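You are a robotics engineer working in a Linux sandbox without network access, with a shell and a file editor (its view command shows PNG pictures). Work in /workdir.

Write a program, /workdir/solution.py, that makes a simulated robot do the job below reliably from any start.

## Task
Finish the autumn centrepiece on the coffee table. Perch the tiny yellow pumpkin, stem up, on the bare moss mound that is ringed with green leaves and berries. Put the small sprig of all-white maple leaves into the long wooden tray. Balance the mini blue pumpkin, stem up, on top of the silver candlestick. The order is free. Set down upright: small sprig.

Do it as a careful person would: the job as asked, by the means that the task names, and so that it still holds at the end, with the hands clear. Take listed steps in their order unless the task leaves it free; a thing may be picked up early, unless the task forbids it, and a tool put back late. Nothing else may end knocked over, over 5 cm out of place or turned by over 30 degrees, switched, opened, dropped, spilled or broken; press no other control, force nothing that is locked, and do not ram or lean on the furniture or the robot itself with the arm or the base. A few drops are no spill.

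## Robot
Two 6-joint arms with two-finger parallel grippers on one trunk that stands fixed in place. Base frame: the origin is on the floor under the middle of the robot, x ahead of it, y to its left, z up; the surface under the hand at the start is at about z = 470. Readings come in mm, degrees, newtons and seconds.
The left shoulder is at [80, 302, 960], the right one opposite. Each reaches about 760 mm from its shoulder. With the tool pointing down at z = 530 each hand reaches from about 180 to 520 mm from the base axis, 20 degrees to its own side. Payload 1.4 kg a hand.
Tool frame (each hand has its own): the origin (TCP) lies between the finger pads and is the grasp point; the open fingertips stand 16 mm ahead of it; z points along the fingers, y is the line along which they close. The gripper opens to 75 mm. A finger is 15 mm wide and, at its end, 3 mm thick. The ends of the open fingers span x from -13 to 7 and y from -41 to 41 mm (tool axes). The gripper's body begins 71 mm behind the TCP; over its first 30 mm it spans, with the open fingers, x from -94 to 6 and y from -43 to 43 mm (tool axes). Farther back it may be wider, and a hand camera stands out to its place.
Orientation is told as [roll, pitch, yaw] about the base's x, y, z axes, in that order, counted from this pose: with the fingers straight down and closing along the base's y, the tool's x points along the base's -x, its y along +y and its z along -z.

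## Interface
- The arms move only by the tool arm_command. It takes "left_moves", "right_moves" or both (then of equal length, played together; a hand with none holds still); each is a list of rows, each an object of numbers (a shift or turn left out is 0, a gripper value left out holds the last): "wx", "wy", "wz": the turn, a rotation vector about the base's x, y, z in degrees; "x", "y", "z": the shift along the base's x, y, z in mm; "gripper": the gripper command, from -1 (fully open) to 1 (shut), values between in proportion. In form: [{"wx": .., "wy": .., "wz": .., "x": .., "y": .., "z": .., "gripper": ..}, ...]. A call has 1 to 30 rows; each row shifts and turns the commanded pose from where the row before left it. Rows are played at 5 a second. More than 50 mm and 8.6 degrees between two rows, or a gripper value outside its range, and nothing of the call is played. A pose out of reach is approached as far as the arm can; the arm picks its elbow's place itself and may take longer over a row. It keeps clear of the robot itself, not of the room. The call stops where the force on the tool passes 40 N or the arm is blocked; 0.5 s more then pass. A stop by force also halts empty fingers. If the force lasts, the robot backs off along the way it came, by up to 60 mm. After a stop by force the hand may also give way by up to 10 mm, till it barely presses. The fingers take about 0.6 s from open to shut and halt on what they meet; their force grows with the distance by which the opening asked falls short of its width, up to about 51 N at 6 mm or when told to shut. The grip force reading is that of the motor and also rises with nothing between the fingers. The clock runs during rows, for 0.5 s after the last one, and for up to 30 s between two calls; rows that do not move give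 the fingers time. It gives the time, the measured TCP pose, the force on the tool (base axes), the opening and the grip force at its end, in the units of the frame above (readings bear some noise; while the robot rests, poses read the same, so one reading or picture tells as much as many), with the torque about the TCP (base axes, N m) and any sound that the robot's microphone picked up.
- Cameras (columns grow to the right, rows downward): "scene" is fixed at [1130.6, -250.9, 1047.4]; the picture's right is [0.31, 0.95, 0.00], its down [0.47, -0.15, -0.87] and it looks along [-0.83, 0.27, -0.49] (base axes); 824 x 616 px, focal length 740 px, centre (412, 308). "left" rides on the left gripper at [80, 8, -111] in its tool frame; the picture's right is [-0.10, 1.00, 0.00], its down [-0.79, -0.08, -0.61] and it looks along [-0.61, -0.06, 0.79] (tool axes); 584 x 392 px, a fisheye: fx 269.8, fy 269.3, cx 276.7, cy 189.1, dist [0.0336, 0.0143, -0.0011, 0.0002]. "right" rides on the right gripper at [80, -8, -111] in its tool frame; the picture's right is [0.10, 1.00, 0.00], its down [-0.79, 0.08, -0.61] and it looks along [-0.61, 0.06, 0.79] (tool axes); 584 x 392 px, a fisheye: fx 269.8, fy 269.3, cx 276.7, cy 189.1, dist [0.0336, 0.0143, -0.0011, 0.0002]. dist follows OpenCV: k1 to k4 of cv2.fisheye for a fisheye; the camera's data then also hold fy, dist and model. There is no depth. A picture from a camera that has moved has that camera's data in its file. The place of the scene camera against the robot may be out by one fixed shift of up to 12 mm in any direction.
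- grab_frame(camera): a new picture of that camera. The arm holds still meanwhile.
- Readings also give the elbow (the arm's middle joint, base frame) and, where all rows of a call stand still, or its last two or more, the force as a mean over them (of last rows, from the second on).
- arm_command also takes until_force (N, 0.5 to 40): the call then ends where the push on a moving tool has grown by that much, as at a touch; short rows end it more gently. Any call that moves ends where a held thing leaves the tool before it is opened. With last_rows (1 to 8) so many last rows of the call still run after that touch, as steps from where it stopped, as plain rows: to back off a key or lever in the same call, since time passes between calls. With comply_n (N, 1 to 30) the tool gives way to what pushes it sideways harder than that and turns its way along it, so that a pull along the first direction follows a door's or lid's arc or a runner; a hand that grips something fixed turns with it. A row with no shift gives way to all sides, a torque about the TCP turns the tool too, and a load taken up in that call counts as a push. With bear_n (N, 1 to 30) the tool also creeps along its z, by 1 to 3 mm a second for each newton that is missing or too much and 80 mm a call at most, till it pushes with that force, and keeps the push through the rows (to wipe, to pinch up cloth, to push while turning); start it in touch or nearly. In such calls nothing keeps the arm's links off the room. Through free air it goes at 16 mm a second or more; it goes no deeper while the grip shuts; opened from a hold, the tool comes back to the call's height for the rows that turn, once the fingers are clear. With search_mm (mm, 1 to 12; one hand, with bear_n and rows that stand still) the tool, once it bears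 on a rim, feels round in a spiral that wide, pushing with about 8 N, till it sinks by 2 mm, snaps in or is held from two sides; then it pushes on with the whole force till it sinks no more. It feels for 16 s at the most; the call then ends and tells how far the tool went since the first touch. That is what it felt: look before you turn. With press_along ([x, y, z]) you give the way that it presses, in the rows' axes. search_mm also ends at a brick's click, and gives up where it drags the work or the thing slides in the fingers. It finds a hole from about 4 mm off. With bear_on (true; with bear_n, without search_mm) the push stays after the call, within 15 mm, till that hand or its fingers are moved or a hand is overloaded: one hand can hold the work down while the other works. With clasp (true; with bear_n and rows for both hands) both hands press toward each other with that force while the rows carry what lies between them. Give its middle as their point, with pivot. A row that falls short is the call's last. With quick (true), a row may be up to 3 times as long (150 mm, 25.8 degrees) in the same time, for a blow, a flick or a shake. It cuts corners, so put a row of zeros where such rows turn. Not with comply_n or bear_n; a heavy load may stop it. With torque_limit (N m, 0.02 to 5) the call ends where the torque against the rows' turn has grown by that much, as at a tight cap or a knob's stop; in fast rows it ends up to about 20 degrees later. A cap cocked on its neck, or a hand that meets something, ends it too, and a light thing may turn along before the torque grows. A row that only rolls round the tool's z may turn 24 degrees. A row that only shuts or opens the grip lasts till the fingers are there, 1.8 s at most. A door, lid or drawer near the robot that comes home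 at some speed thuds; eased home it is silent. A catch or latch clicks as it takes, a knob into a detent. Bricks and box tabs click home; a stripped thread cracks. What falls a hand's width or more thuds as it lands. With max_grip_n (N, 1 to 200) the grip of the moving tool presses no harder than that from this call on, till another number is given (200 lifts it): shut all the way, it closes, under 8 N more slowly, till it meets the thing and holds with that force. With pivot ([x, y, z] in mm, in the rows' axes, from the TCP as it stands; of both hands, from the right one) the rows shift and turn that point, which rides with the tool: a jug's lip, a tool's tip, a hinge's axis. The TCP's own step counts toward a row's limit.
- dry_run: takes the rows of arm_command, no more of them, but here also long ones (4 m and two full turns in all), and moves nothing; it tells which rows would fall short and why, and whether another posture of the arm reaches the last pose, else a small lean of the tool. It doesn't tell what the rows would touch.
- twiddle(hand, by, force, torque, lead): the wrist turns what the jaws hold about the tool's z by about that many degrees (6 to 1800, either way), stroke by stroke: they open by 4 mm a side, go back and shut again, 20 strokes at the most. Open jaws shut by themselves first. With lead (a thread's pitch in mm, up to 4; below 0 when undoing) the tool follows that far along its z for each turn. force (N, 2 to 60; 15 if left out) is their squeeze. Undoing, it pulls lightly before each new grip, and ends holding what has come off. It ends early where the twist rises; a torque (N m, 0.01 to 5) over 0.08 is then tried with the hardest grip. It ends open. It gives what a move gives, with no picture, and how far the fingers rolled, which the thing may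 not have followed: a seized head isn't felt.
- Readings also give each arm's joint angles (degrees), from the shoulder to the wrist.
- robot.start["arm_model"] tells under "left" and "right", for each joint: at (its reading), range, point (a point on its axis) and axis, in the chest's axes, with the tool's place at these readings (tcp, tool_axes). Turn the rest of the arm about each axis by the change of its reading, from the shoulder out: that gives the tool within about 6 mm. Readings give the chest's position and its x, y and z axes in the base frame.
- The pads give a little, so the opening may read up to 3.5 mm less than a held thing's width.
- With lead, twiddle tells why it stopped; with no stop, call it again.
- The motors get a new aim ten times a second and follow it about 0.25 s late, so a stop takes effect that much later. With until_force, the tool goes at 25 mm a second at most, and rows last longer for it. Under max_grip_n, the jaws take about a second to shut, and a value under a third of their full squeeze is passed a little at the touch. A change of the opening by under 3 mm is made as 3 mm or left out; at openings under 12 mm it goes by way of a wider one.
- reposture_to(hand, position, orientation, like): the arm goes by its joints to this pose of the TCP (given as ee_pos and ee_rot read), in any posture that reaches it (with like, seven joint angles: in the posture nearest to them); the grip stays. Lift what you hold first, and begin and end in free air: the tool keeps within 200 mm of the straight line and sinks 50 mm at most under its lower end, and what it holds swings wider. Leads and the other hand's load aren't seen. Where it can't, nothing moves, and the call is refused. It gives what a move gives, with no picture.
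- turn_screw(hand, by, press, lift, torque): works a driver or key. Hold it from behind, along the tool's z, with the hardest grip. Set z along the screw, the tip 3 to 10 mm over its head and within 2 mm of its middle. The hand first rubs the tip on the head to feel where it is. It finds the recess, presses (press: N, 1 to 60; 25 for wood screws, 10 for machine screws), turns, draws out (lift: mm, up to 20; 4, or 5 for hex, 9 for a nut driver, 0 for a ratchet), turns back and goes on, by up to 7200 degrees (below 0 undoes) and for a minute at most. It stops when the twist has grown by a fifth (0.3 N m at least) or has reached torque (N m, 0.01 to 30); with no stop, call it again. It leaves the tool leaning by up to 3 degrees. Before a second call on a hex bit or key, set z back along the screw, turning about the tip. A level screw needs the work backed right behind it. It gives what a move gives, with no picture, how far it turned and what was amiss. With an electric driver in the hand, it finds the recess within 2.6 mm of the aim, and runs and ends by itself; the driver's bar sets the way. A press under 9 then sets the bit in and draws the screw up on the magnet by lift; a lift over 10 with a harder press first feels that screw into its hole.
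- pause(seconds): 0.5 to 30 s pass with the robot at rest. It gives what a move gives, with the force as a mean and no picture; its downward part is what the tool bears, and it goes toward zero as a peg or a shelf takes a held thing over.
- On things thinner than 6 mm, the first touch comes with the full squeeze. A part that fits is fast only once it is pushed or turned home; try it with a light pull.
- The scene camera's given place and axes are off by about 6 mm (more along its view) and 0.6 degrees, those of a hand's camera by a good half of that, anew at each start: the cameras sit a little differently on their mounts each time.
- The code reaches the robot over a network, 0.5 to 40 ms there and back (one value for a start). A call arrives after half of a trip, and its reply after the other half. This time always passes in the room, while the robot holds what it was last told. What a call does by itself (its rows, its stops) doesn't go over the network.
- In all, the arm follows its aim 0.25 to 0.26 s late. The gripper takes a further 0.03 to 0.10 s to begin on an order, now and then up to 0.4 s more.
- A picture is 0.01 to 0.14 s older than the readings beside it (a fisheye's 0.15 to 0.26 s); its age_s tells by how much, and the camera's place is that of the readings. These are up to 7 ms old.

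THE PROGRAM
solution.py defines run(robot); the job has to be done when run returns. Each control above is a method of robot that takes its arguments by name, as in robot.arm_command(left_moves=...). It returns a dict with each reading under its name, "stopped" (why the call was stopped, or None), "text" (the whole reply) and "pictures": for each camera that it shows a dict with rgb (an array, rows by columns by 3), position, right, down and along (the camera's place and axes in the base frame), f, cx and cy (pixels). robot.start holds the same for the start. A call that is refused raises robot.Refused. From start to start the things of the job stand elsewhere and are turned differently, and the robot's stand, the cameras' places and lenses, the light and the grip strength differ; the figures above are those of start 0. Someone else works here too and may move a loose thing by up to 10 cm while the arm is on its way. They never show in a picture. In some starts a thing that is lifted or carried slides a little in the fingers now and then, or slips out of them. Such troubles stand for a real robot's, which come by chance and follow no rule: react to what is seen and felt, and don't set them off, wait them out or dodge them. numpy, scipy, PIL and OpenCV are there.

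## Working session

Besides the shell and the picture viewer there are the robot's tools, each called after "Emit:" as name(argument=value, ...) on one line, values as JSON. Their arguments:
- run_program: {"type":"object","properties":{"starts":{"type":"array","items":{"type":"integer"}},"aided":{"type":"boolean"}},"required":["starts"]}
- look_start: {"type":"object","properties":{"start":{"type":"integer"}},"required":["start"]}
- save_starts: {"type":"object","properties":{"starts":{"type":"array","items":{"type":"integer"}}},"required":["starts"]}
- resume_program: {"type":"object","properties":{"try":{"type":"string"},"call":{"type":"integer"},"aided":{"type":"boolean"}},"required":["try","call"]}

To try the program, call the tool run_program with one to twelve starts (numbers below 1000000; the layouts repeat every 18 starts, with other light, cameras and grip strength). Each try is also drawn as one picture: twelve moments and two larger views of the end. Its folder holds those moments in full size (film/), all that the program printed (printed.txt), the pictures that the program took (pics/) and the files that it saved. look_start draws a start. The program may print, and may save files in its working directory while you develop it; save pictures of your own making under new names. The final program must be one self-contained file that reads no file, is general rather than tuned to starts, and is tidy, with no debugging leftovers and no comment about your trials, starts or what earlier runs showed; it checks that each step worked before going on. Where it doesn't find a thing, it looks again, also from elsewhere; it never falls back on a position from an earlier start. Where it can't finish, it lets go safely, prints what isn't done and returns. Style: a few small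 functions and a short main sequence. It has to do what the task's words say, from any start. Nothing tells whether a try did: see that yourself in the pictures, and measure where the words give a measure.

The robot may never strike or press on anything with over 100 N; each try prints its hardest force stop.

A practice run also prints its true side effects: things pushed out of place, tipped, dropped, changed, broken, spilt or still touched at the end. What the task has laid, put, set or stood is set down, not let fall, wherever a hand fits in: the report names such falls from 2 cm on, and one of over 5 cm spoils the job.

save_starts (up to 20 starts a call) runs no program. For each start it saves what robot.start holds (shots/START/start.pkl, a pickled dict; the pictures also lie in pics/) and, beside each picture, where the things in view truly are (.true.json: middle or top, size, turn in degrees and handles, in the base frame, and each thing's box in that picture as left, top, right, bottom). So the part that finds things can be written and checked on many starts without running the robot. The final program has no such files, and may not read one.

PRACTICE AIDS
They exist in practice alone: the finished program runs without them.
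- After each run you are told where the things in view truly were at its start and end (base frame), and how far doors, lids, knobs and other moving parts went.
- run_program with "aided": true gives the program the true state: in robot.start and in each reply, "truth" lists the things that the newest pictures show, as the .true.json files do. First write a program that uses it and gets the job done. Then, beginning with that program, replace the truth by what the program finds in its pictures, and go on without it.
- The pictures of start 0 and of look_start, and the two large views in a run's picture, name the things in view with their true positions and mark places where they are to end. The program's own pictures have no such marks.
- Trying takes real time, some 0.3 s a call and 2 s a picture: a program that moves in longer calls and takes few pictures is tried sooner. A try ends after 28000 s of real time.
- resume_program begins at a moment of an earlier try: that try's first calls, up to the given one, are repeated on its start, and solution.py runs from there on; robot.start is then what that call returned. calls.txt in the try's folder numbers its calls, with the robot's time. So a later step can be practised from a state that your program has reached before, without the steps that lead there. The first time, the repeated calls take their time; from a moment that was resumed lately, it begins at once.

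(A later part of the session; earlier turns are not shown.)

Emit:
run_program(starts=[200017,210010,220002,230011,240003,250012,260004,270013,280005,290014,300006,310019])

```text
start 200017: the program ran to its end; ended at 325 s after 184 calls; force stops 0; side effects: none; picture: runs/032_start200017/film.png
truly, at the start (base frame, mm): tiny yellow pumpkin middle [307.0, 287.0, 494.0], turned -11.0 degrees; moss mound with leaves and berries middle [579.0, 272.0, 538.0], turned -90.0 degrees; white leaf pick middle [388.0, 111.0, 530.0], turned -97.0 degrees; centre tray top [581.0, -12.0, 478.0], turned -90.0 degrees; mini pumpkin middle [411.0, -27.0, 500.0], turned 39.0 degrees; candlestick middle [347.0, -208.0, 540.0], turned 23.0 degrees; small mint pumpkin middle [579.0, -145.0, 567.0], turned -90.0 degrees; pine cone middle [512.0, -98.0, 502.0], turned 10.0 degrees; pine cone middle [501.0, -56.0, 497.0], turned -40.0 degrees; pine cone middle [515.0, -197.0, 502.0], turned 60.0 degrees; pearl pumpkin middle [569.0, -23.0, 548.0], turned -90.0 degrees; large acorn middle [504.0, -259.0, 491.0], turned 127.0 degrees; pine cone middle [502.0, 17.0, 499.0], turned -90.0 degrees; low moss mound with white leaves middle [589.0, -143.0, 541.0], turned -90.0 degrees; pine cone middle [515.0, 58.0, 502.0], turned -40.0 degrees; pine cone middle [520.0, -317.0, 502.0], turned 110.0 degrees
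truly, at the end (base frame, mm): tiny yellow pumpkin middle [584.0, 261.0, 568.0], turned 0.0 degrees; moss mound with leaves and berries middle [580.0, 272.0, 538.0], turned -90.0 degrees; white leaf pick middle [562.0, 121.0, 538.0], turned 23.0 degrees; centre tray top [581.0, -12.0, 478.0], turned -90.0 degrees; mini pumpkin middle [343.0, -210.0, 640.0], turned 21.0 degrees; candlestick middle [347.0, -208.0, 540.0], turned 23.0 degrees; pine cone middle [520.0, -317.0, 502.0], turned 110.0 degrees; pine cone middle [511.0, 301.0, 502.0], turned 160.0 degrees; large acorn middle [504.0, -259.0, 491.0], turned 127.0 degrees
Trouble: the white sprig is not where it should be.

start 210010: the program ran to its end; ended at 337 s after 189 calls; force stops 0; side effects: none; picture: runs/032_start210010/film.png
truly, at the start (base frame, mm): tiny yellow pumpkin middle [396.0, 319.0, 494.0], turned 39.0 degrees; moss mound with leaves and berries middle [615.0, 219.0, 538.0], turned -90.0 degrees; white leaf pick middle [421.0, 130.0, 530.0], turned 140.0 degrees; centre tray top [617.0, -65.0, 478.0], turned -90.0 degrees; mini pumpkin middle [384.0, -27.0, 500.0], turned -66.0 degrees; candlestick middle [409.0, -269.0, 540.0], turned -23.0 degrees; pine cone middle [547.0, 248.0, 502.0], turned 160.0 degrees; large acorn middle [536.0, 189.0, 491.0], turned 53.0 degrees; pine cone middle [548.0, 135.0, 502.0], turned -90.0 degrees; pine cone middle [537.0, -109.0, 497.0], turned -40.0 degrees; small mint pumpkin middle [615.0, -198.0, 567.0], turned -90.0 degrees; pine cone middle [538.0, -36.0, 499.0], turned -90.0 degrees; pine cone middle [548.0, -150.0, 502.0], turned 10.0 degrees; pearl pumpkin middle [605.0, -75.0, 548.0], turned -90.0 degrees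; pine cone middle [551.0, 5.0, 502.0], turned -40.0 degrees; pine cone middle [551.0, -250.0, 502.0], turned 60.0 degrees
truly, at the end (base frame, mm): tiny yellow pumpkin middle [623.0, 210.0, 568.0], turned 8.0 degrees; moss mound with leaves and berries middle [615.0, 218.0, 538.0], turned -90.0 degrees; white leaf pick middle [605.0, 66.0, 538.0], turned 41.0 degrees; centre tray top [617.0, -65.0, 478.0], turned -90.0 degrees; mini pumpkin middle [407.0, -269.0, 640.0], turned -96.0 degrees; candlestick middle [409.0, -269.0, 540.0], turned -23.0 degrees; pine cone middle [556.0, -370.0, 502.0], turned 110.0 degrees; large acorn middle [540.0, -312.0, 491.0], turned 127.0 degrees
Trouble: the white sprig is not where it should be.

start 220002: the program ran to its end; ended at 342 s after 192 calls; force stops 0; side effects: none; picture: runs/032_start220002/film.png
truly, at the start (base frame, mm): tiny yellow pumpkin middle [366.0, 237.0, 494.0], turned -132.0 degrees; moss mound with leaves and berries middle [634.0, 169.0, 538.0], turned -90.0 degrees; white leaf pick middle [337.0, 71.0, 530.0], turned 116.0 degrees; mini pumpkin middle [456.0, -82.0, 500.0], turned -38.0 degrees; candlestick middle [333.0, -184.0, 540.0], turned 118.0 degrees; pine cone middle [566.0, 198.0, 502.0], turned 160.0 degrees; large acorn middle [555.0, 139.0, 491.0], turned 53.0 degrees; pine cone middle [556.0, -159.0, 497.0], turned -40.0 degrees; pine cone middle [557.0, -86.0, 499.0], turned -90.0 degrees; pine cone middle [567.0, -201.0, 502.0], turned 10.0 degrees; pearl pumpkin middle [624.0, -126.0, 548.0], turned -90.0 degrees; small mint pumpkin middle [634.0, -248.0, 567.0], turned -90.0 degrees; pine cone middle [567.0, 85.0, 502.0], turned -90.0 degrees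; pine cone middle [570.0, -45.0, 502.0], turned -40.0 degrees; pine cone middle [570.0, -300.0, 502.0], turned 60.0 degrees; low moss mound with white leaves middle [644.0, -246.0, 541.0], turned -90.0 degrees
truly, at the end (base frame, mm): tiny yellow pumpkin middle [638.0, 161.0, 568.0], turned -123.0 degrees; moss mound with leaves and berries middle [634.0, 168.0, 538.0], turned -90.0 degrees; white leaf pick middle [621.0, -366.0, 538.0], turned 5.0 degrees; mini pumpkin middle [334.0, -185.0, 640.0], turned -34.0 degrees; candlestick middle [333.0, -184.0, 540.0], turned 118.0 degrees; pine cone middle [575.0, -420.0, 502.0], turned 110.0 degrees; large acorn middle [559.0, -362.0, 491.0], turned 127.0 degrees; pine cone middle [570.0, -300.0, 502.0], turned 60.0 degrees
Trouble: the white sprig is not where it should be.

start 230011: the program ran to its end; ended at 266 s after 152 calls; force stops 0; side effects: none; picture: runs/032_start230011/film.png
truly, at the start (base frame, mm): tiny yellow pumpkin middle [429.0, 336.0, 494.0], turned -94.0 degrees; moss mound with leaves and berries middle [629.0, 308.0, 538.0], turned -90.0 degrees; white leaf pick middle [338.0, 189.0, 530.0], turned 86.0 degrees; mini pumpkin middle [362.0, 38.0, 500.0], turned -19.0 degrees; candlestick middle [433.0, -166.0, 540.0], turned -115.0 degrees; pine cone middle [551.0, -20.0, 497.0], turned -40.0 degrees; pine cone middle [562.0, -61.0, 502.0], turned 10.0 degrees; pine cone middle [552.0, 53.0, 499.0], turned -90.0 degrees; large acorn middle [550.0, 278.0, 491.0], turned 53.0 degrees; pine cone middle [561.0, 337.0, 502.0], turned 160.0 degrees; pine cone middle [562.0, 224.0, 502.0], turned -90.0 degrees; small mint pumpkin middle [629.0, -109.0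, 567.0], turned -90.0 degrees; pearl pumpkin middle [619.0, 14.0, 548.0], turned -90.0 degrees; pine cone middle [565.0, 94.0, 502.0], turned -40.0 degrees; pine cone middle [565.0, -161.0, 502.0], turned 60.0 degrees; large acorn middle [554.0, -223.0, 491.0], turned 127.0 degrees
truly, at the end (base frame, mm): tiny yellow pumpkin middle [631.0, 299.0, 568.0], turned -130.0 degrees; moss mound with leaves and berries middle [629.0, 308.0, 538.0], turned -90.0 degrees; white leaf pick middle [612.0, -229.0, 538.0], turned 12.0 degrees; mini pumpkin middle [434.0, -164.0, 640.0], turned -48.0 degrees; candlestick middle [433.0, -166.0, 540.0], turned -115.0 degrees; pine cone middle [561.0, 337.0, 502.0], turned 160.0 degrees; large acorn middle [550.0, 278.0, 491.0], turned 53.0 degrees

start 240003: the program ran to its end; ended at 270 s after 157 calls; force stops 0; side effects: none; picture: runs/032_start240003/film.png
truly, at the start (base frame, mm): tiny yellow pumpkin middle [383.0, 289.0, 494.0], turned 144.0 degrees; moss mound with leaves and berries middle [679.0, 218.0, 538.0], turned -90.0 degrees; white leaf pick middle [416.0, 172.0, 530.0], turned 92.0 degrees; centre tray top [681.0, -66.0, 478.0], turned -90.0 degrees; mini pumpkin middle [408.0, 32.0, 500.0], turned 140.0 degrees; candlestick middle [388.0, -247.0, 540.0], turned -126.0 degrees; pine cone middle [601.0, -110.0, 497.0], turned -40.0 degrees; pine cone middle [612.0, -152.0, 502.0], turned 10.0 degrees; pine cone middle [602.0, -37.0, 499.0], turned -90.0 degrees; small mint pumpkin middle [679.0, -199.0, 567.0], turned -90.0 degrees; pearl pumpkin middle [669.0, -77.0, 548.0], turned -90.0 degrees; pine cone middle [615.0, 4.0, 502.0], turned -40.0 degrees; pine cone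 middle [615.0, -251.0, 502.0], turned 60.0 degrees; large acorn middle [600.0, 188.0, 491.0], turned 53.0 degrees; pine cone middle [611.0, 247.0, 502.0], turned 160.0 degrees; pine cone middle [612.0, 134.0, 502.0], turned -90.0 degrees
truly, at the end (base frame, mm): tiny yellow pumpkin middle [681.0, 210.0, 568.0], turned 161.0 degrees; moss mound with leaves and berries middle [679.0, 218.0, 538.0], turned -90.0 degrees; white leaf pick middle [670.0, -323.0, 538.0], turned 3.0 degrees; centre tray top [681.0, -66.0, 478.0], turned -90.0 degrees; mini pumpkin middle [388.0, -250.0, 640.0], turned 109.0 degrees; candlestick middle [388.0, -247.0, 540.0], turned -126.0 degrees

start 250012: the program ran to its end; ended at 332 s after 187 calls; force stops 0; side effects: none; picture: runs/032_start250012/film.png
truly, at the start (base frame, mm): tiny yellow pumpkin middle [359.0, 284.0, 494.0], turned -87.0 degrees; moss mound with leaves and berries middle [612.0, 219.0, 538.0], turned -90.0 degrees; white leaf pick middle [335.0, 149.0, 530.0], turned 75.0 degrees; mini pumpkin middle [345.0, -105.0, 500.0], turned 67.0 degrees; candlestick middle [351.0, -283.0, 540.0], turned 34.0 degrees; large acorn middle [533.0, 189.0, 491.0], turned 53.0 degrees; pine cone middle [545.0, 135.0, 502.0], turned -90.0 degrees; pine cone middle [544.0, 248.0, 502.0], turned 160.0 degrees; pine cone middle [548.0, 5.0, 502.0], turned -40.0 degrees; pine cone middle [535.0, -36.0, 499.0], turned -90.0 degrees; pearl pumpkin middle [602.0, -75.0, 548.0], turned -90.0 degrees; pine cone middle [688.0, 145.0, 502.0], turned 0.0 degrees; small mint pumpkin middle [612.0, -198.0, 567.0], turned -90.0 degrees; pine cone middle [689.0, 252.0, 502.0], turned 50.0 degrees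; pine cone middle [534.0, -109.0, 497.0], turned -40.0 degrees; pine cone middle [545.0, -150.0, 502.0], turned 10.0 degrees
truly, at the end (base frame, mm): tiny yellow pumpkin middle [616.0, 211.0, 568.0], turned -53.0 degrees; moss mound with leaves and berries middle [612.0, 219.0, 538.0], turned -90.0 degrees; white leaf pick middle [603.0, -309.0, 538.0], turned 3.0 degrees; mini pumpkin middle [350.0, -282.0, 640.0], turned 27.0 degrees; candlestick middle [351.0, -283.0, 540.0], turned 34.0 degrees; pine cone middle [553.0, -370.0, 502.0], turned 110.0 degrees; large acorn middle [537.0, -312.0, 491.0], turned 127.0 degrees
Trouble: the yellow pumpkin is not where it should be.

start 260004: the program ran to its end; ended at 267 s after 156 calls; force stops 0; side effects: none; picture: runs/032_start260004/film.png
truly, at the start (base frame, mm): tiny yellow pumpkin middle [391.0, 307.0, 494.0], turned -62.0 degrees; moss mound with leaves and berries middle [546.0, 219.0, 538.0], turned -90.0 degrees; white leaf pick middle [344.0, 37.0, 530.0], turned -156.0 degrees; mini pumpkin middle [337.0, -103.0, 500.0], turned -70.0 degrees; candlestick middle [327.0, -321.0, 540.0], turned 98.0 degrees; pine cone middle [478.0, 248.0, 502.0], turned 160.0 degrees; small mint pumpkin middle [546.0, -198.0, 567.0], turned -90.0 degrees; large acorn middle [467.0, 189.0, 491.0], turned 53.0 degrees; pine cone middle [479.0, 135.0, 502.0], turned -90.0 degrees; pine cone middle [479.0, -151.0, 502.0], turned 10.0 degrees; pine cone middle [468.0, -109.0, 497.0], turned -40.0 degrees; pearl pumpkin middle [536.0, -76.0, 548.0], turned -90.0 degrees; pine cone middle [482.0, -250.0, 502.0], turned 60.0 degrees; pine cone middle [469.0, -36.0, 499.0], turned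 -90.0 degrees; pine cone middle [623.0, 252.0, 502.0], turned 50.0 degrees; low moss mound with white leaves middle [556.0, -196.0, 541.0], turned -90.0 degrees
truly, at the end (base frame, mm): tiny yellow pumpkin middle [553.0, 210.0, 568.0], turned -93.0 degrees; moss mound with leaves and berries middle [546.0, 219.0, 538.0], turned -90.0 degrees; white leaf pick middle [536.0, -313.0, 538.0], turned 124.0 degrees; centre tray top [548.0, -65.0, 478.0], turned -90.0 degrees; mini pumpkin middle [326.0, -322.0, 640.0], turned -140.0 degrees; candlestick middle [327.0, -321.0, 540.0], turned 98.0 degrees; pine cone middle [487.0, -370.0, 502.0], turned 110.0 degrees; large acorn middle [471.0, -312.0, 491.0], turned 127.0 degrees; pine cone middle [478.0, 248.0, 502.0], turned 160.0 degrees; pine cone middle [482.0, -250.0, 502.0], turned 60.0 degrees; large acorn middle [467.0, 189.0, 491.0], turned 53.0 degrees

start 270013: the program ran to its end; ended at 345 s after 189 calls; force stops 0; side effects: none; picture: runs/032_start270013/film.png
truly, at the start (base frame, mm): tiny yellow pumpkin middle [383.0, 394.0, 494.0], turned 58.0 degrees; moss mound with leaves and berries middle [616.0, 269.0, 538.0], turned -90.0 degrees; white leaf pick middle [367.0, 41.0, 530.0], turned 53.0 degrees; centre tray top [618.0, -15.0, 478.0], turned -90.0 degrees; mini pumpkin middle [333.0, -90.0, 500.0], turned 41.0 degrees; candlestick middle [410.0, -220.0, 540.0], turned 139.0 degrees; pine cone middle [548.0, 298.0, 502.0], turned 160.0 degrees; large acorn middle [537.0, 239.0, 491.0], turned 53.0 degrees; small mint pumpkin middle [616.0, -148.0, 567.0], turned -90.0 degrees; pine cone middle [538.0, -59.0, 497.0], turned -40.0 degrees; pine cone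 middle [549.0, -100.0, 502.0], turned 10.0 degrees; pine cone middle [549.0, 185.0, 502.0], turned -90.0 degrees; pearl pumpkin middle [606.0, -25.0, 548.0], turned -90.0 degrees; pine cone middle [539.0, 14.0, 499.0], turned -90.0 degrees; pine cone middle [552.0, -200.0, 502.0], turned 60.0 degrees; pine cone middle [552.0, 55.0, 502.0], turned -40.0 degrees
truly, at the end (base frame, mm): tiny yellow pumpkin middle [623.0, 259.0, 568.0], turned 7.0 degrees; moss mound with leaves and berries middle [616.0, 269.0, 538.0], turned -90.0 degrees; white leaf pick middle [606.0, -272.0, 538.0], turned 38.0 degrees; centre tray top [618.0, -15.0, 478.0], turned -90.0 degrees; mini pumpkin middle [411.0, -221.0, 640.0], turned 11.0 degrees; candlestick middle [410.0, -220.0, 540.0], turned 138.0 degrees; pine cone middle [557.0, -320.0, 502.0], turned 110.0 degrees; pine cone middle [548.0, 298.0, 502.0], turned 160.0 degrees
Trouble: the white sprig is not where it should be.

start 280005: the program ran to its end; ended at 325 s after 194 calls; force stops 0; side effects: none; picture: runs/032_start280005/film.png
truly, at the start (base frame, mm): tiny yellow pumpkin middle [333.0, 207.0, 494.0], turned -160.0 degrees; moss mound with leaves and berries middle [629.0, 295.0, 538.0], turned -90.0 degrees; white leaf pick middle [438.0, 255.0, 530.0], turned -80.0 degrees; mini pumpkin middle [453.0, -110.0, 500.0], turned -169.0 degrees; candlestick middle [412.0, -214.0, 540.0], turned 94.0 degrees; pine cone middle [562.0, 211.0, 502.0], turned -90.0 degrees; large acorn middle [550.0, 265.0, 491.0], turned 53.0 degrees; pine cone middle [565.0, 81.0, 502.0], turned -40.0 degrees; pine cone middle [561.0, 324.0, 502.0], turned 160.0 degrees; pine cone middle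 [552.0, 40.0, 499.0], turned -90.0 degrees; small mint pumpkin middle [629.0, -122.0, 567.0], turned -90.0 degrees; pearl pumpkin middle [619.0, 0.0, 548.0], turned -90.0 degrees; pine cone middle [565.0, -174.0, 502.0], turned 60.0 degrees; pine cone middle [551.0, -33.0, 497.0], turned -40.0 degrees; pine cone middle [562.0, -75.0, 502.0], turned 10.0 degrees; large acorn middle [554.0, -236.0, 491.0], turned 127.0 degrees
truly, at the end (base frame, mm): tiny yellow pumpkin middle [639.0, 288.0, 568.0], turned -153.0 degrees; moss mound with leaves and berries middle [630.0, 294.0, 538.0], turned -90.0 degrees; white leaf pick middle [615.0, 143.0, 538.0], turned 5.0 degrees; mini pumpkin middle [409.0, -215.0, 640.0], turned 172.0 degrees; candlestick middle [412.0, -214.0, 540.0], turned 94.0 degrees; pine cone middle [570.0, -294.0, 502.0], turned 110.0 degrees; pine cone middle [561.0, 324.0, 502.0], turned 160.0 degrees
Trouble: the yellow pumpkin is not where it should be.

start 290014: the program ran to its end; ended at 271 s after 158 calls; force stops 0; side effects: none; picture: runs/032_start290014/film.png
truly, at the start (base frame, mm): tiny yellow pumpkin middle [245.0, 372.0, 494.0], turned 65.0 degrees; moss mound with leaves and berries middle [529.0, 414.0, 538.0], turned -90.0 degrees; white leaf pick middle [344.0, 351.0, 530.0], turned 78.0 degrees; centre tray top [531.0, 130.0, 478.0], turned -90.0 degrees; mini pumpkin middle [353.0, 173.0, 500.0], turned 36.0 degrees; candlestick middle [237.0, 25.0, 540.0], turned -50.0 degrees; small mint pumpkin middle [529.0, -3.0, 567.0], turned -90.0 degrees; pine cone middle [462.0, 45.0, 502.0], turned 10.0 degrees; large acorn middle [450.0, 384.0, 491.0], turned 53.0 degrees; pine cone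 middle [451.0, 86.0, 497.0], turned -40.0 degrees; pine cone middle [462.0, 330.0, 502.0], turned -90.0 degrees; pine cone middle [461.0, 443.0, 502.0], turned 160.0 degrees; pine cone middle [465.0, -55.0, 502.0], turned 60.0 degrees; pearl pumpkin middle [519.0, 120.0, 548.0], turned -90.0 degrees; pine cone middle [452.0, 159.0, 499.0], turned -90.0 degrees; large acorn middle [454.0, -117.0, 491.0], turned 127.0 degrees
truly, at the end (base frame, mm): tiny yellow pumpkin middle [534.0, 416.0, 568.0], turned -18.0 degrees; moss mound with leaves and berries middle [533.0, 416.0, 538.0], turned -90.0 degrees; white leaf pick middle [509.0, 268.0, 538.0], turned 15.0 degrees; centre tray top [531.0, 130.0, 478.0], turned -90.0 degrees; mini pumpkin middle [240.0, 22.0, 640.0], turned -12.0 degrees; candlestick middle [237.0, 25.0, 540.0], turned -50.0 degrees; pine cone middle [461.0, 443.0, 502.0], turned 160.0 degrees; large acorn middle [450.0, 384.0, 491.0], turned 53.0 degrees; pine cone middle [462.0, 330.0, 502.0], turned -90.0 degrees; pine cone middle [606.0, 447.0, 502.0], turned 50.0 degrees; pine cone middle [465.0, 200.0, 502.0], turned -40.0 degrees

start 300006: the program ran to its end; ended at 552 s after 316 calls; force stops 0; side effects: none; picture: runs/032_start300006/film.png
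truly, at the start (base frame, mm): tiny yellow pumpkin middle [322.0, 397.0, 494.0], turned 176.0 degrees; moss mound with leaves and berries middle [463.0, 269.0, 538.0], turned -90.0 degrees; white leaf pick middle [293.0, 188.0, 530.0], turned 99.0 degrees; centre tray top [465.0, -15.0, 478.0], turned -90.0 degrees; mini pumpkin middle [299.0, 9.0, 500.0], turned -13.0 degrees; candlestick middle [291.0, -251.0, 540.0], turned -171.0 degrees; small mint pumpkin middle [463.0, -148.0, 567.0], turned -90.0 degrees; pearl pumpkin middle [453.0, -26.0, 548.0], turned -90.0 degrees; pine cone middle [385.0, -59.0, 497.0], turned -40.0 degrees; pine cone middle [396.0, -101.0, 502.0], turned 10.0 degrees; pine cone middle [386.0, 14.0, 499.0], turned -90.0 degrees; pine cone middle [399.0, 55.0, 502.0], turned -40.0 degrees; low moss mound with white leaves middle [473.0, -146.0, 541.0], turned -90.0 degrees; pine cone middle [395.0, 298.0, 502.0], turned 160.0 degrees; pine cone middle [399.0, -200.0, 502.0], turned 60.0 degrees; centrepiece tray middle [465.0, -15.0, 492.0], turned -90.0 degrees
truly, at the end (base frame, mm): tiny yellow pumpkin middle [471.0, 264.0, 568.0], turned 30.0 degrees; moss mound with leaves and berries middle [464.0, 271.0, 538.0], turned -93.0 degrees; white leaf pick middle [496.0, 96.0, 538.0], turned 33.0 degrees; centre tray top [465.0, -15.0, 478.0], turned -90.0 degrees; mini pumpkin middle [292.0, -250.0, 640.0], turned 7.0 degrees; candlestick middle [291.0, -251.0, 540.0], turned -171.0 degrees; pine cone middle [395.0, 298.0, 502.0], turned 160.0 degrees; pine cone middle [404.0, -320.0, 502.0], turned 110.0 degrees; large acorn middle [384.0, 239.0, 491.0], turned 53.0 degrees; large acorn middle [388.0, -262.0, 491.0], turned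 127.0 degrees; pine cone middle [540.0, 302.0, 502.0], turned 50.0 degrees; pine cone middle [532.0, -325.0, 502.0], turned -50.0 degrees; pine cone middle [396.0, 185.0, 502.0], turned -90.0 degrees; pine cone middle [399.0, -200.0, 502.0], turned 60.0 degrees
Trouble: the yellow pumpkin met nothing to stand on.
Trouble: the yellow pumpkin met nothing to stand on.
Trouble: the left arm did not get where it was sent.

start 310019: the program ran to its end; ended at 268 s after 151 calls; force stops 0; side effects: none; picture: runs/032_start310019/film.png
truly, at the start (base frame, mm): tiny yellow pumpkin middle [356.0, -103.0, 494.0], turned 88.0 degrees; moss mound with leaves and berries middle [529.0, 32.0, 538.0], turned -90.0 degrees; white leaf pick middle [252.0, -124.0, 530.0], turned 0.0 degrees; mini pumpkin middle [294.0, -264.0, 500.0], turned -86.0 degrees; candlestick middle [302.0, -459.0, 540.0], turned -40.0 degrees; small mint pumpkin middle [529.0, -385.0, 567.0], turned -90.0 degrees; pine cone middle [462.0, -337.0, 502.0], turned 10.0 degrees; pine cone middle [451.0, -296.0, 497.0], turned -40.0 degrees; pine cone middle [465.0, -437.0, 502.0], turned 60.0 degrees; large acorn middle [454.0, -499.0, 491.0], turned 127.0 degrees; pearl pumpkin middle [519.0, -262.0, 548.0], turned -90.0 degrees; pine cone middle [452.0, -223.0, 499.0], turned -90.0 degrees; low moss mound with white leaves middle [539.0, -383.0, 541.0], turned -90.0 degrees; pine cone middle [465.0, -182.0, 502.0], turned -40.0 degrees; pine cone middle [470.0, -557.0, 502.0], turned 110.0 degrees; centrepiece tray middle [531.0, -252.0, 492.0], turned -90.0 degrees
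truly, at the end (base frame, mm): tiny yellow pumpkin middle [538.0, 22.0, 568.0], turned 105.0 degrees; moss mound with leaves and berries middle [530.0, 31.0, 538.0], turned -90.0 degrees; white leaf pick middle [516.0, -121.0, 538.0], turned 21.0 degrees; centre tray top [531.0, -252.0, 478.0], turned -90.0 degrees; mini pumpkin middle [301.0, -462.0, 640.0], turned -145.0 degrees; candlestick middle [302.0, -459.0, 540.0], turned -40.0 degrees; large acorn middle [454.0, -499.0, 491.0], turned 127.0 degrees; pine cone middle [465.0, -437.0, 502.0], turned 60.0 degrees; small mint pumpkin middle [529.0, -385.0, 567.0], turned -90.0 degrees; pine cone middle [470.0, -557.0, 502.0], turned 110.0 degrees; pine cone middle [462.0, -337.0, 502.0], turned 10.0 degrees; pine cone middle [451.0, -296.0, 497.0], turned -40.0 degrees; low moss mound with white leaves middle [539.0, -383.0, 541.0], turned -90.0 degrees; pearl pumpkin middle [519.0, -262.0, 548.0], turned -90.0 degrees; pine cone middle [452.0, -223.0, 499.0], turned -90.0 degrees; pine cone middle [598.0, -561.0, 502.0], turned -50.0 degrees
```

```bash
cd /workdir; ls; md5sum solution.py /tmp/sol_032.py; ls runs 2>/dev/null | tail -20; ls -d */ ; wc -l solution.py
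```

```text
dev
pics
runs
shots
solution.py
src
start0
24ca976862d198a7246365443de7aebc  solution.py
24ca976862d198a7246365443de7aebc  /tmp/sol_032.py
030_start30006
030_start41007
030_start52010
030_start63011
030_start74012
030_start85013
030_start96014
031_start107015
032_start200017
032_start210010
032_start220002
032_start230011
032_start240003
032_start250012
032_start260004
032_start270013
032_start280005
032_start290014
032_start300006
032_start310019
dev/
pics/
runs/
shots/
src/
start0/
1201 solution.py
```

```bash
cd /workdir; ls runs/032_start300006 runs/032_start300006/film; cat runs/032_start300006/printed.txt; ls runs/032_start300006/pics | wc -l; head -c 3000 runs/032_start300006/calls.txt
```

```text
runs/032_start300006:
calls.txt
film
film.png
pics
printed.txt
solution.py

runs/032_start300006/film:
00_0s.png
01_29s.png
02_50s.png
03_89s.png
04_119s.png
05_158s.png
06_191s.png
07_239s.png
08_302s.png
09_380s.png
10_455s.png
11_552s.png
Trouble: the yellow pumpkin met nothing to stand on.
Trouble: the yellow pumpkin met nothing to stand on.
Trouble: the left arm did not get where it was sent.
220
1 3.6 s arm_command
2 9.2 s arm_command
3 9.2 s grab_frame
4 13.7 s arm_command
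5 13.7 s grab_frame
6 17.0 s arm_command
7 17.0 s grab_frame
8 20.1 s arm_command
9 20.1 s grab_frame
10 23.6 s arm_command
11 23.6 s grab_frame
12 28.6 s arm_command
13 28.7 s grab_frame
14 33.3 s arm_command
15 35.7 s arm_command
16 35.7 s grab_frame
17 40.1 s arm_command
18 40.2 s grab_frame
19 43.4 s arm_command
20 43.5 s grab_frame
21 46.5 s arm_command
22 46.5 s grab_frame
23 50.0 s arm_command
24 50.0 s grab_frame
25 55.0 s arm_command
26 55.1 s grab_frame
27 76.9 s arm_command
28 83.5 s arm_command
29 85.6 s arm_command
30 87.7 s arm_command
31 87.8 s grab_frame
32 89.3 s arm_command
33 89.3 s grab_frame
34 91.0 s arm_command
35 91.1 s grab_frame
36 92.6 s arm_command
37 92.7 s grab_frame
38 94.1 s arm_command
39 95.0 s arm_command
40 95.9 s arm_command
41 97.9 s arm_command
42 99.4 s arm_command
43 99.5 s grab_frame
44 106.5 s arm_command
45 107.8 s arm_command
46 107.8 s grab_frame
47 109.5 s arm_command
48 109.5 s grab_frame
49 111.1 s arm_command
50 111.2 s grab_frame
51 112.6 s arm_command
52 112.6 s grab_frame
53 113.7 s arm_command
54 114.6 s arm_command
55 115.5 s arm_command
56 116.5 s arm_command
57 117.4 s arm_command
58 118.2 s arm_command
59 119.3 s arm_command
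60 122.0 s arm_command
61 123.2 s arm_command
62 123.2 s grab_frame
63 130.1 s arm_command
64 132.0 s arm_command
65 137.8 s arm_command
66 139.4 s arm_command
67 139.5 s grab_frame
68 141.0 s arm_command
69 141.0 s grab_frame
70 142.7 s arm_command
71 142.7 s grab_frame
72 144.2 s arm_command
73 144.3 s grab_frame
74 145.4 s arm_command
75 146.3 s arm_command
76 147.3 s arm_command
77 149.2 s arm_command
78 150.8 s arm_command
79 150.8 s grab_frame
80 157.7 s arm_command
81 162.6 s arm_command
82 162.6 s grab_frame
83 164.3 s arm_command
84 164.3 s grab_frame
85 166.0 s arm_command
86 166.0 s grab_frame
87 167.5 s arm_command
88 167.5 s grab_frame
89 168.6 s arm_command
90 169.5 s arm_command
91 170.5 s arm_command
92 171.4 s arm_command
93 172.4 s arm_command
94 173.3 s arm_command
95 174.3 s arm_command
96 177.8 s arm_command
97 178.8 s arm_command
98 184.1 s arm_command
99 186.7 s arm_command
100 186.7 s grab_frame
101 190.9 s arm_command
102 191.0 s grab_frame
103 194.2 s arm_command
104 194.2 s grab_frame
105 197.5 s arm_command
106 197.5 s grab_frame
107 201.0 s arm_command
108 201.0 s grab_frame
109 206.0 s arm_command
110 206.1 s grab_frame
111 209.5 s arm_command
112 212.1 s arm_command
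113 212.1 s grab_frame
114 216.3 s arm_command
115 216.4 s grab_frame
116 219.6 s arm_command
117 219.7 s grab_frame
118 222.9 s arm_command
119 222.9 s grab_frame
120 226.4 s arm_command
121 226.4 s grab_frame
122 231.5 s arm_command
123 231.5 s grab_frame
124 238.9 s arm_command
125 238.9 s grab_frame
126 240.6 s arm_command
127 240.6 s grab_frame
128 242.1 s arm_command
129 242.1 s grab_frame
130 243.6 s arm_command
131 243.6 s grab_frame
132 244.7 s arm_command
133 245.6 s arm_command
134 246.6
```

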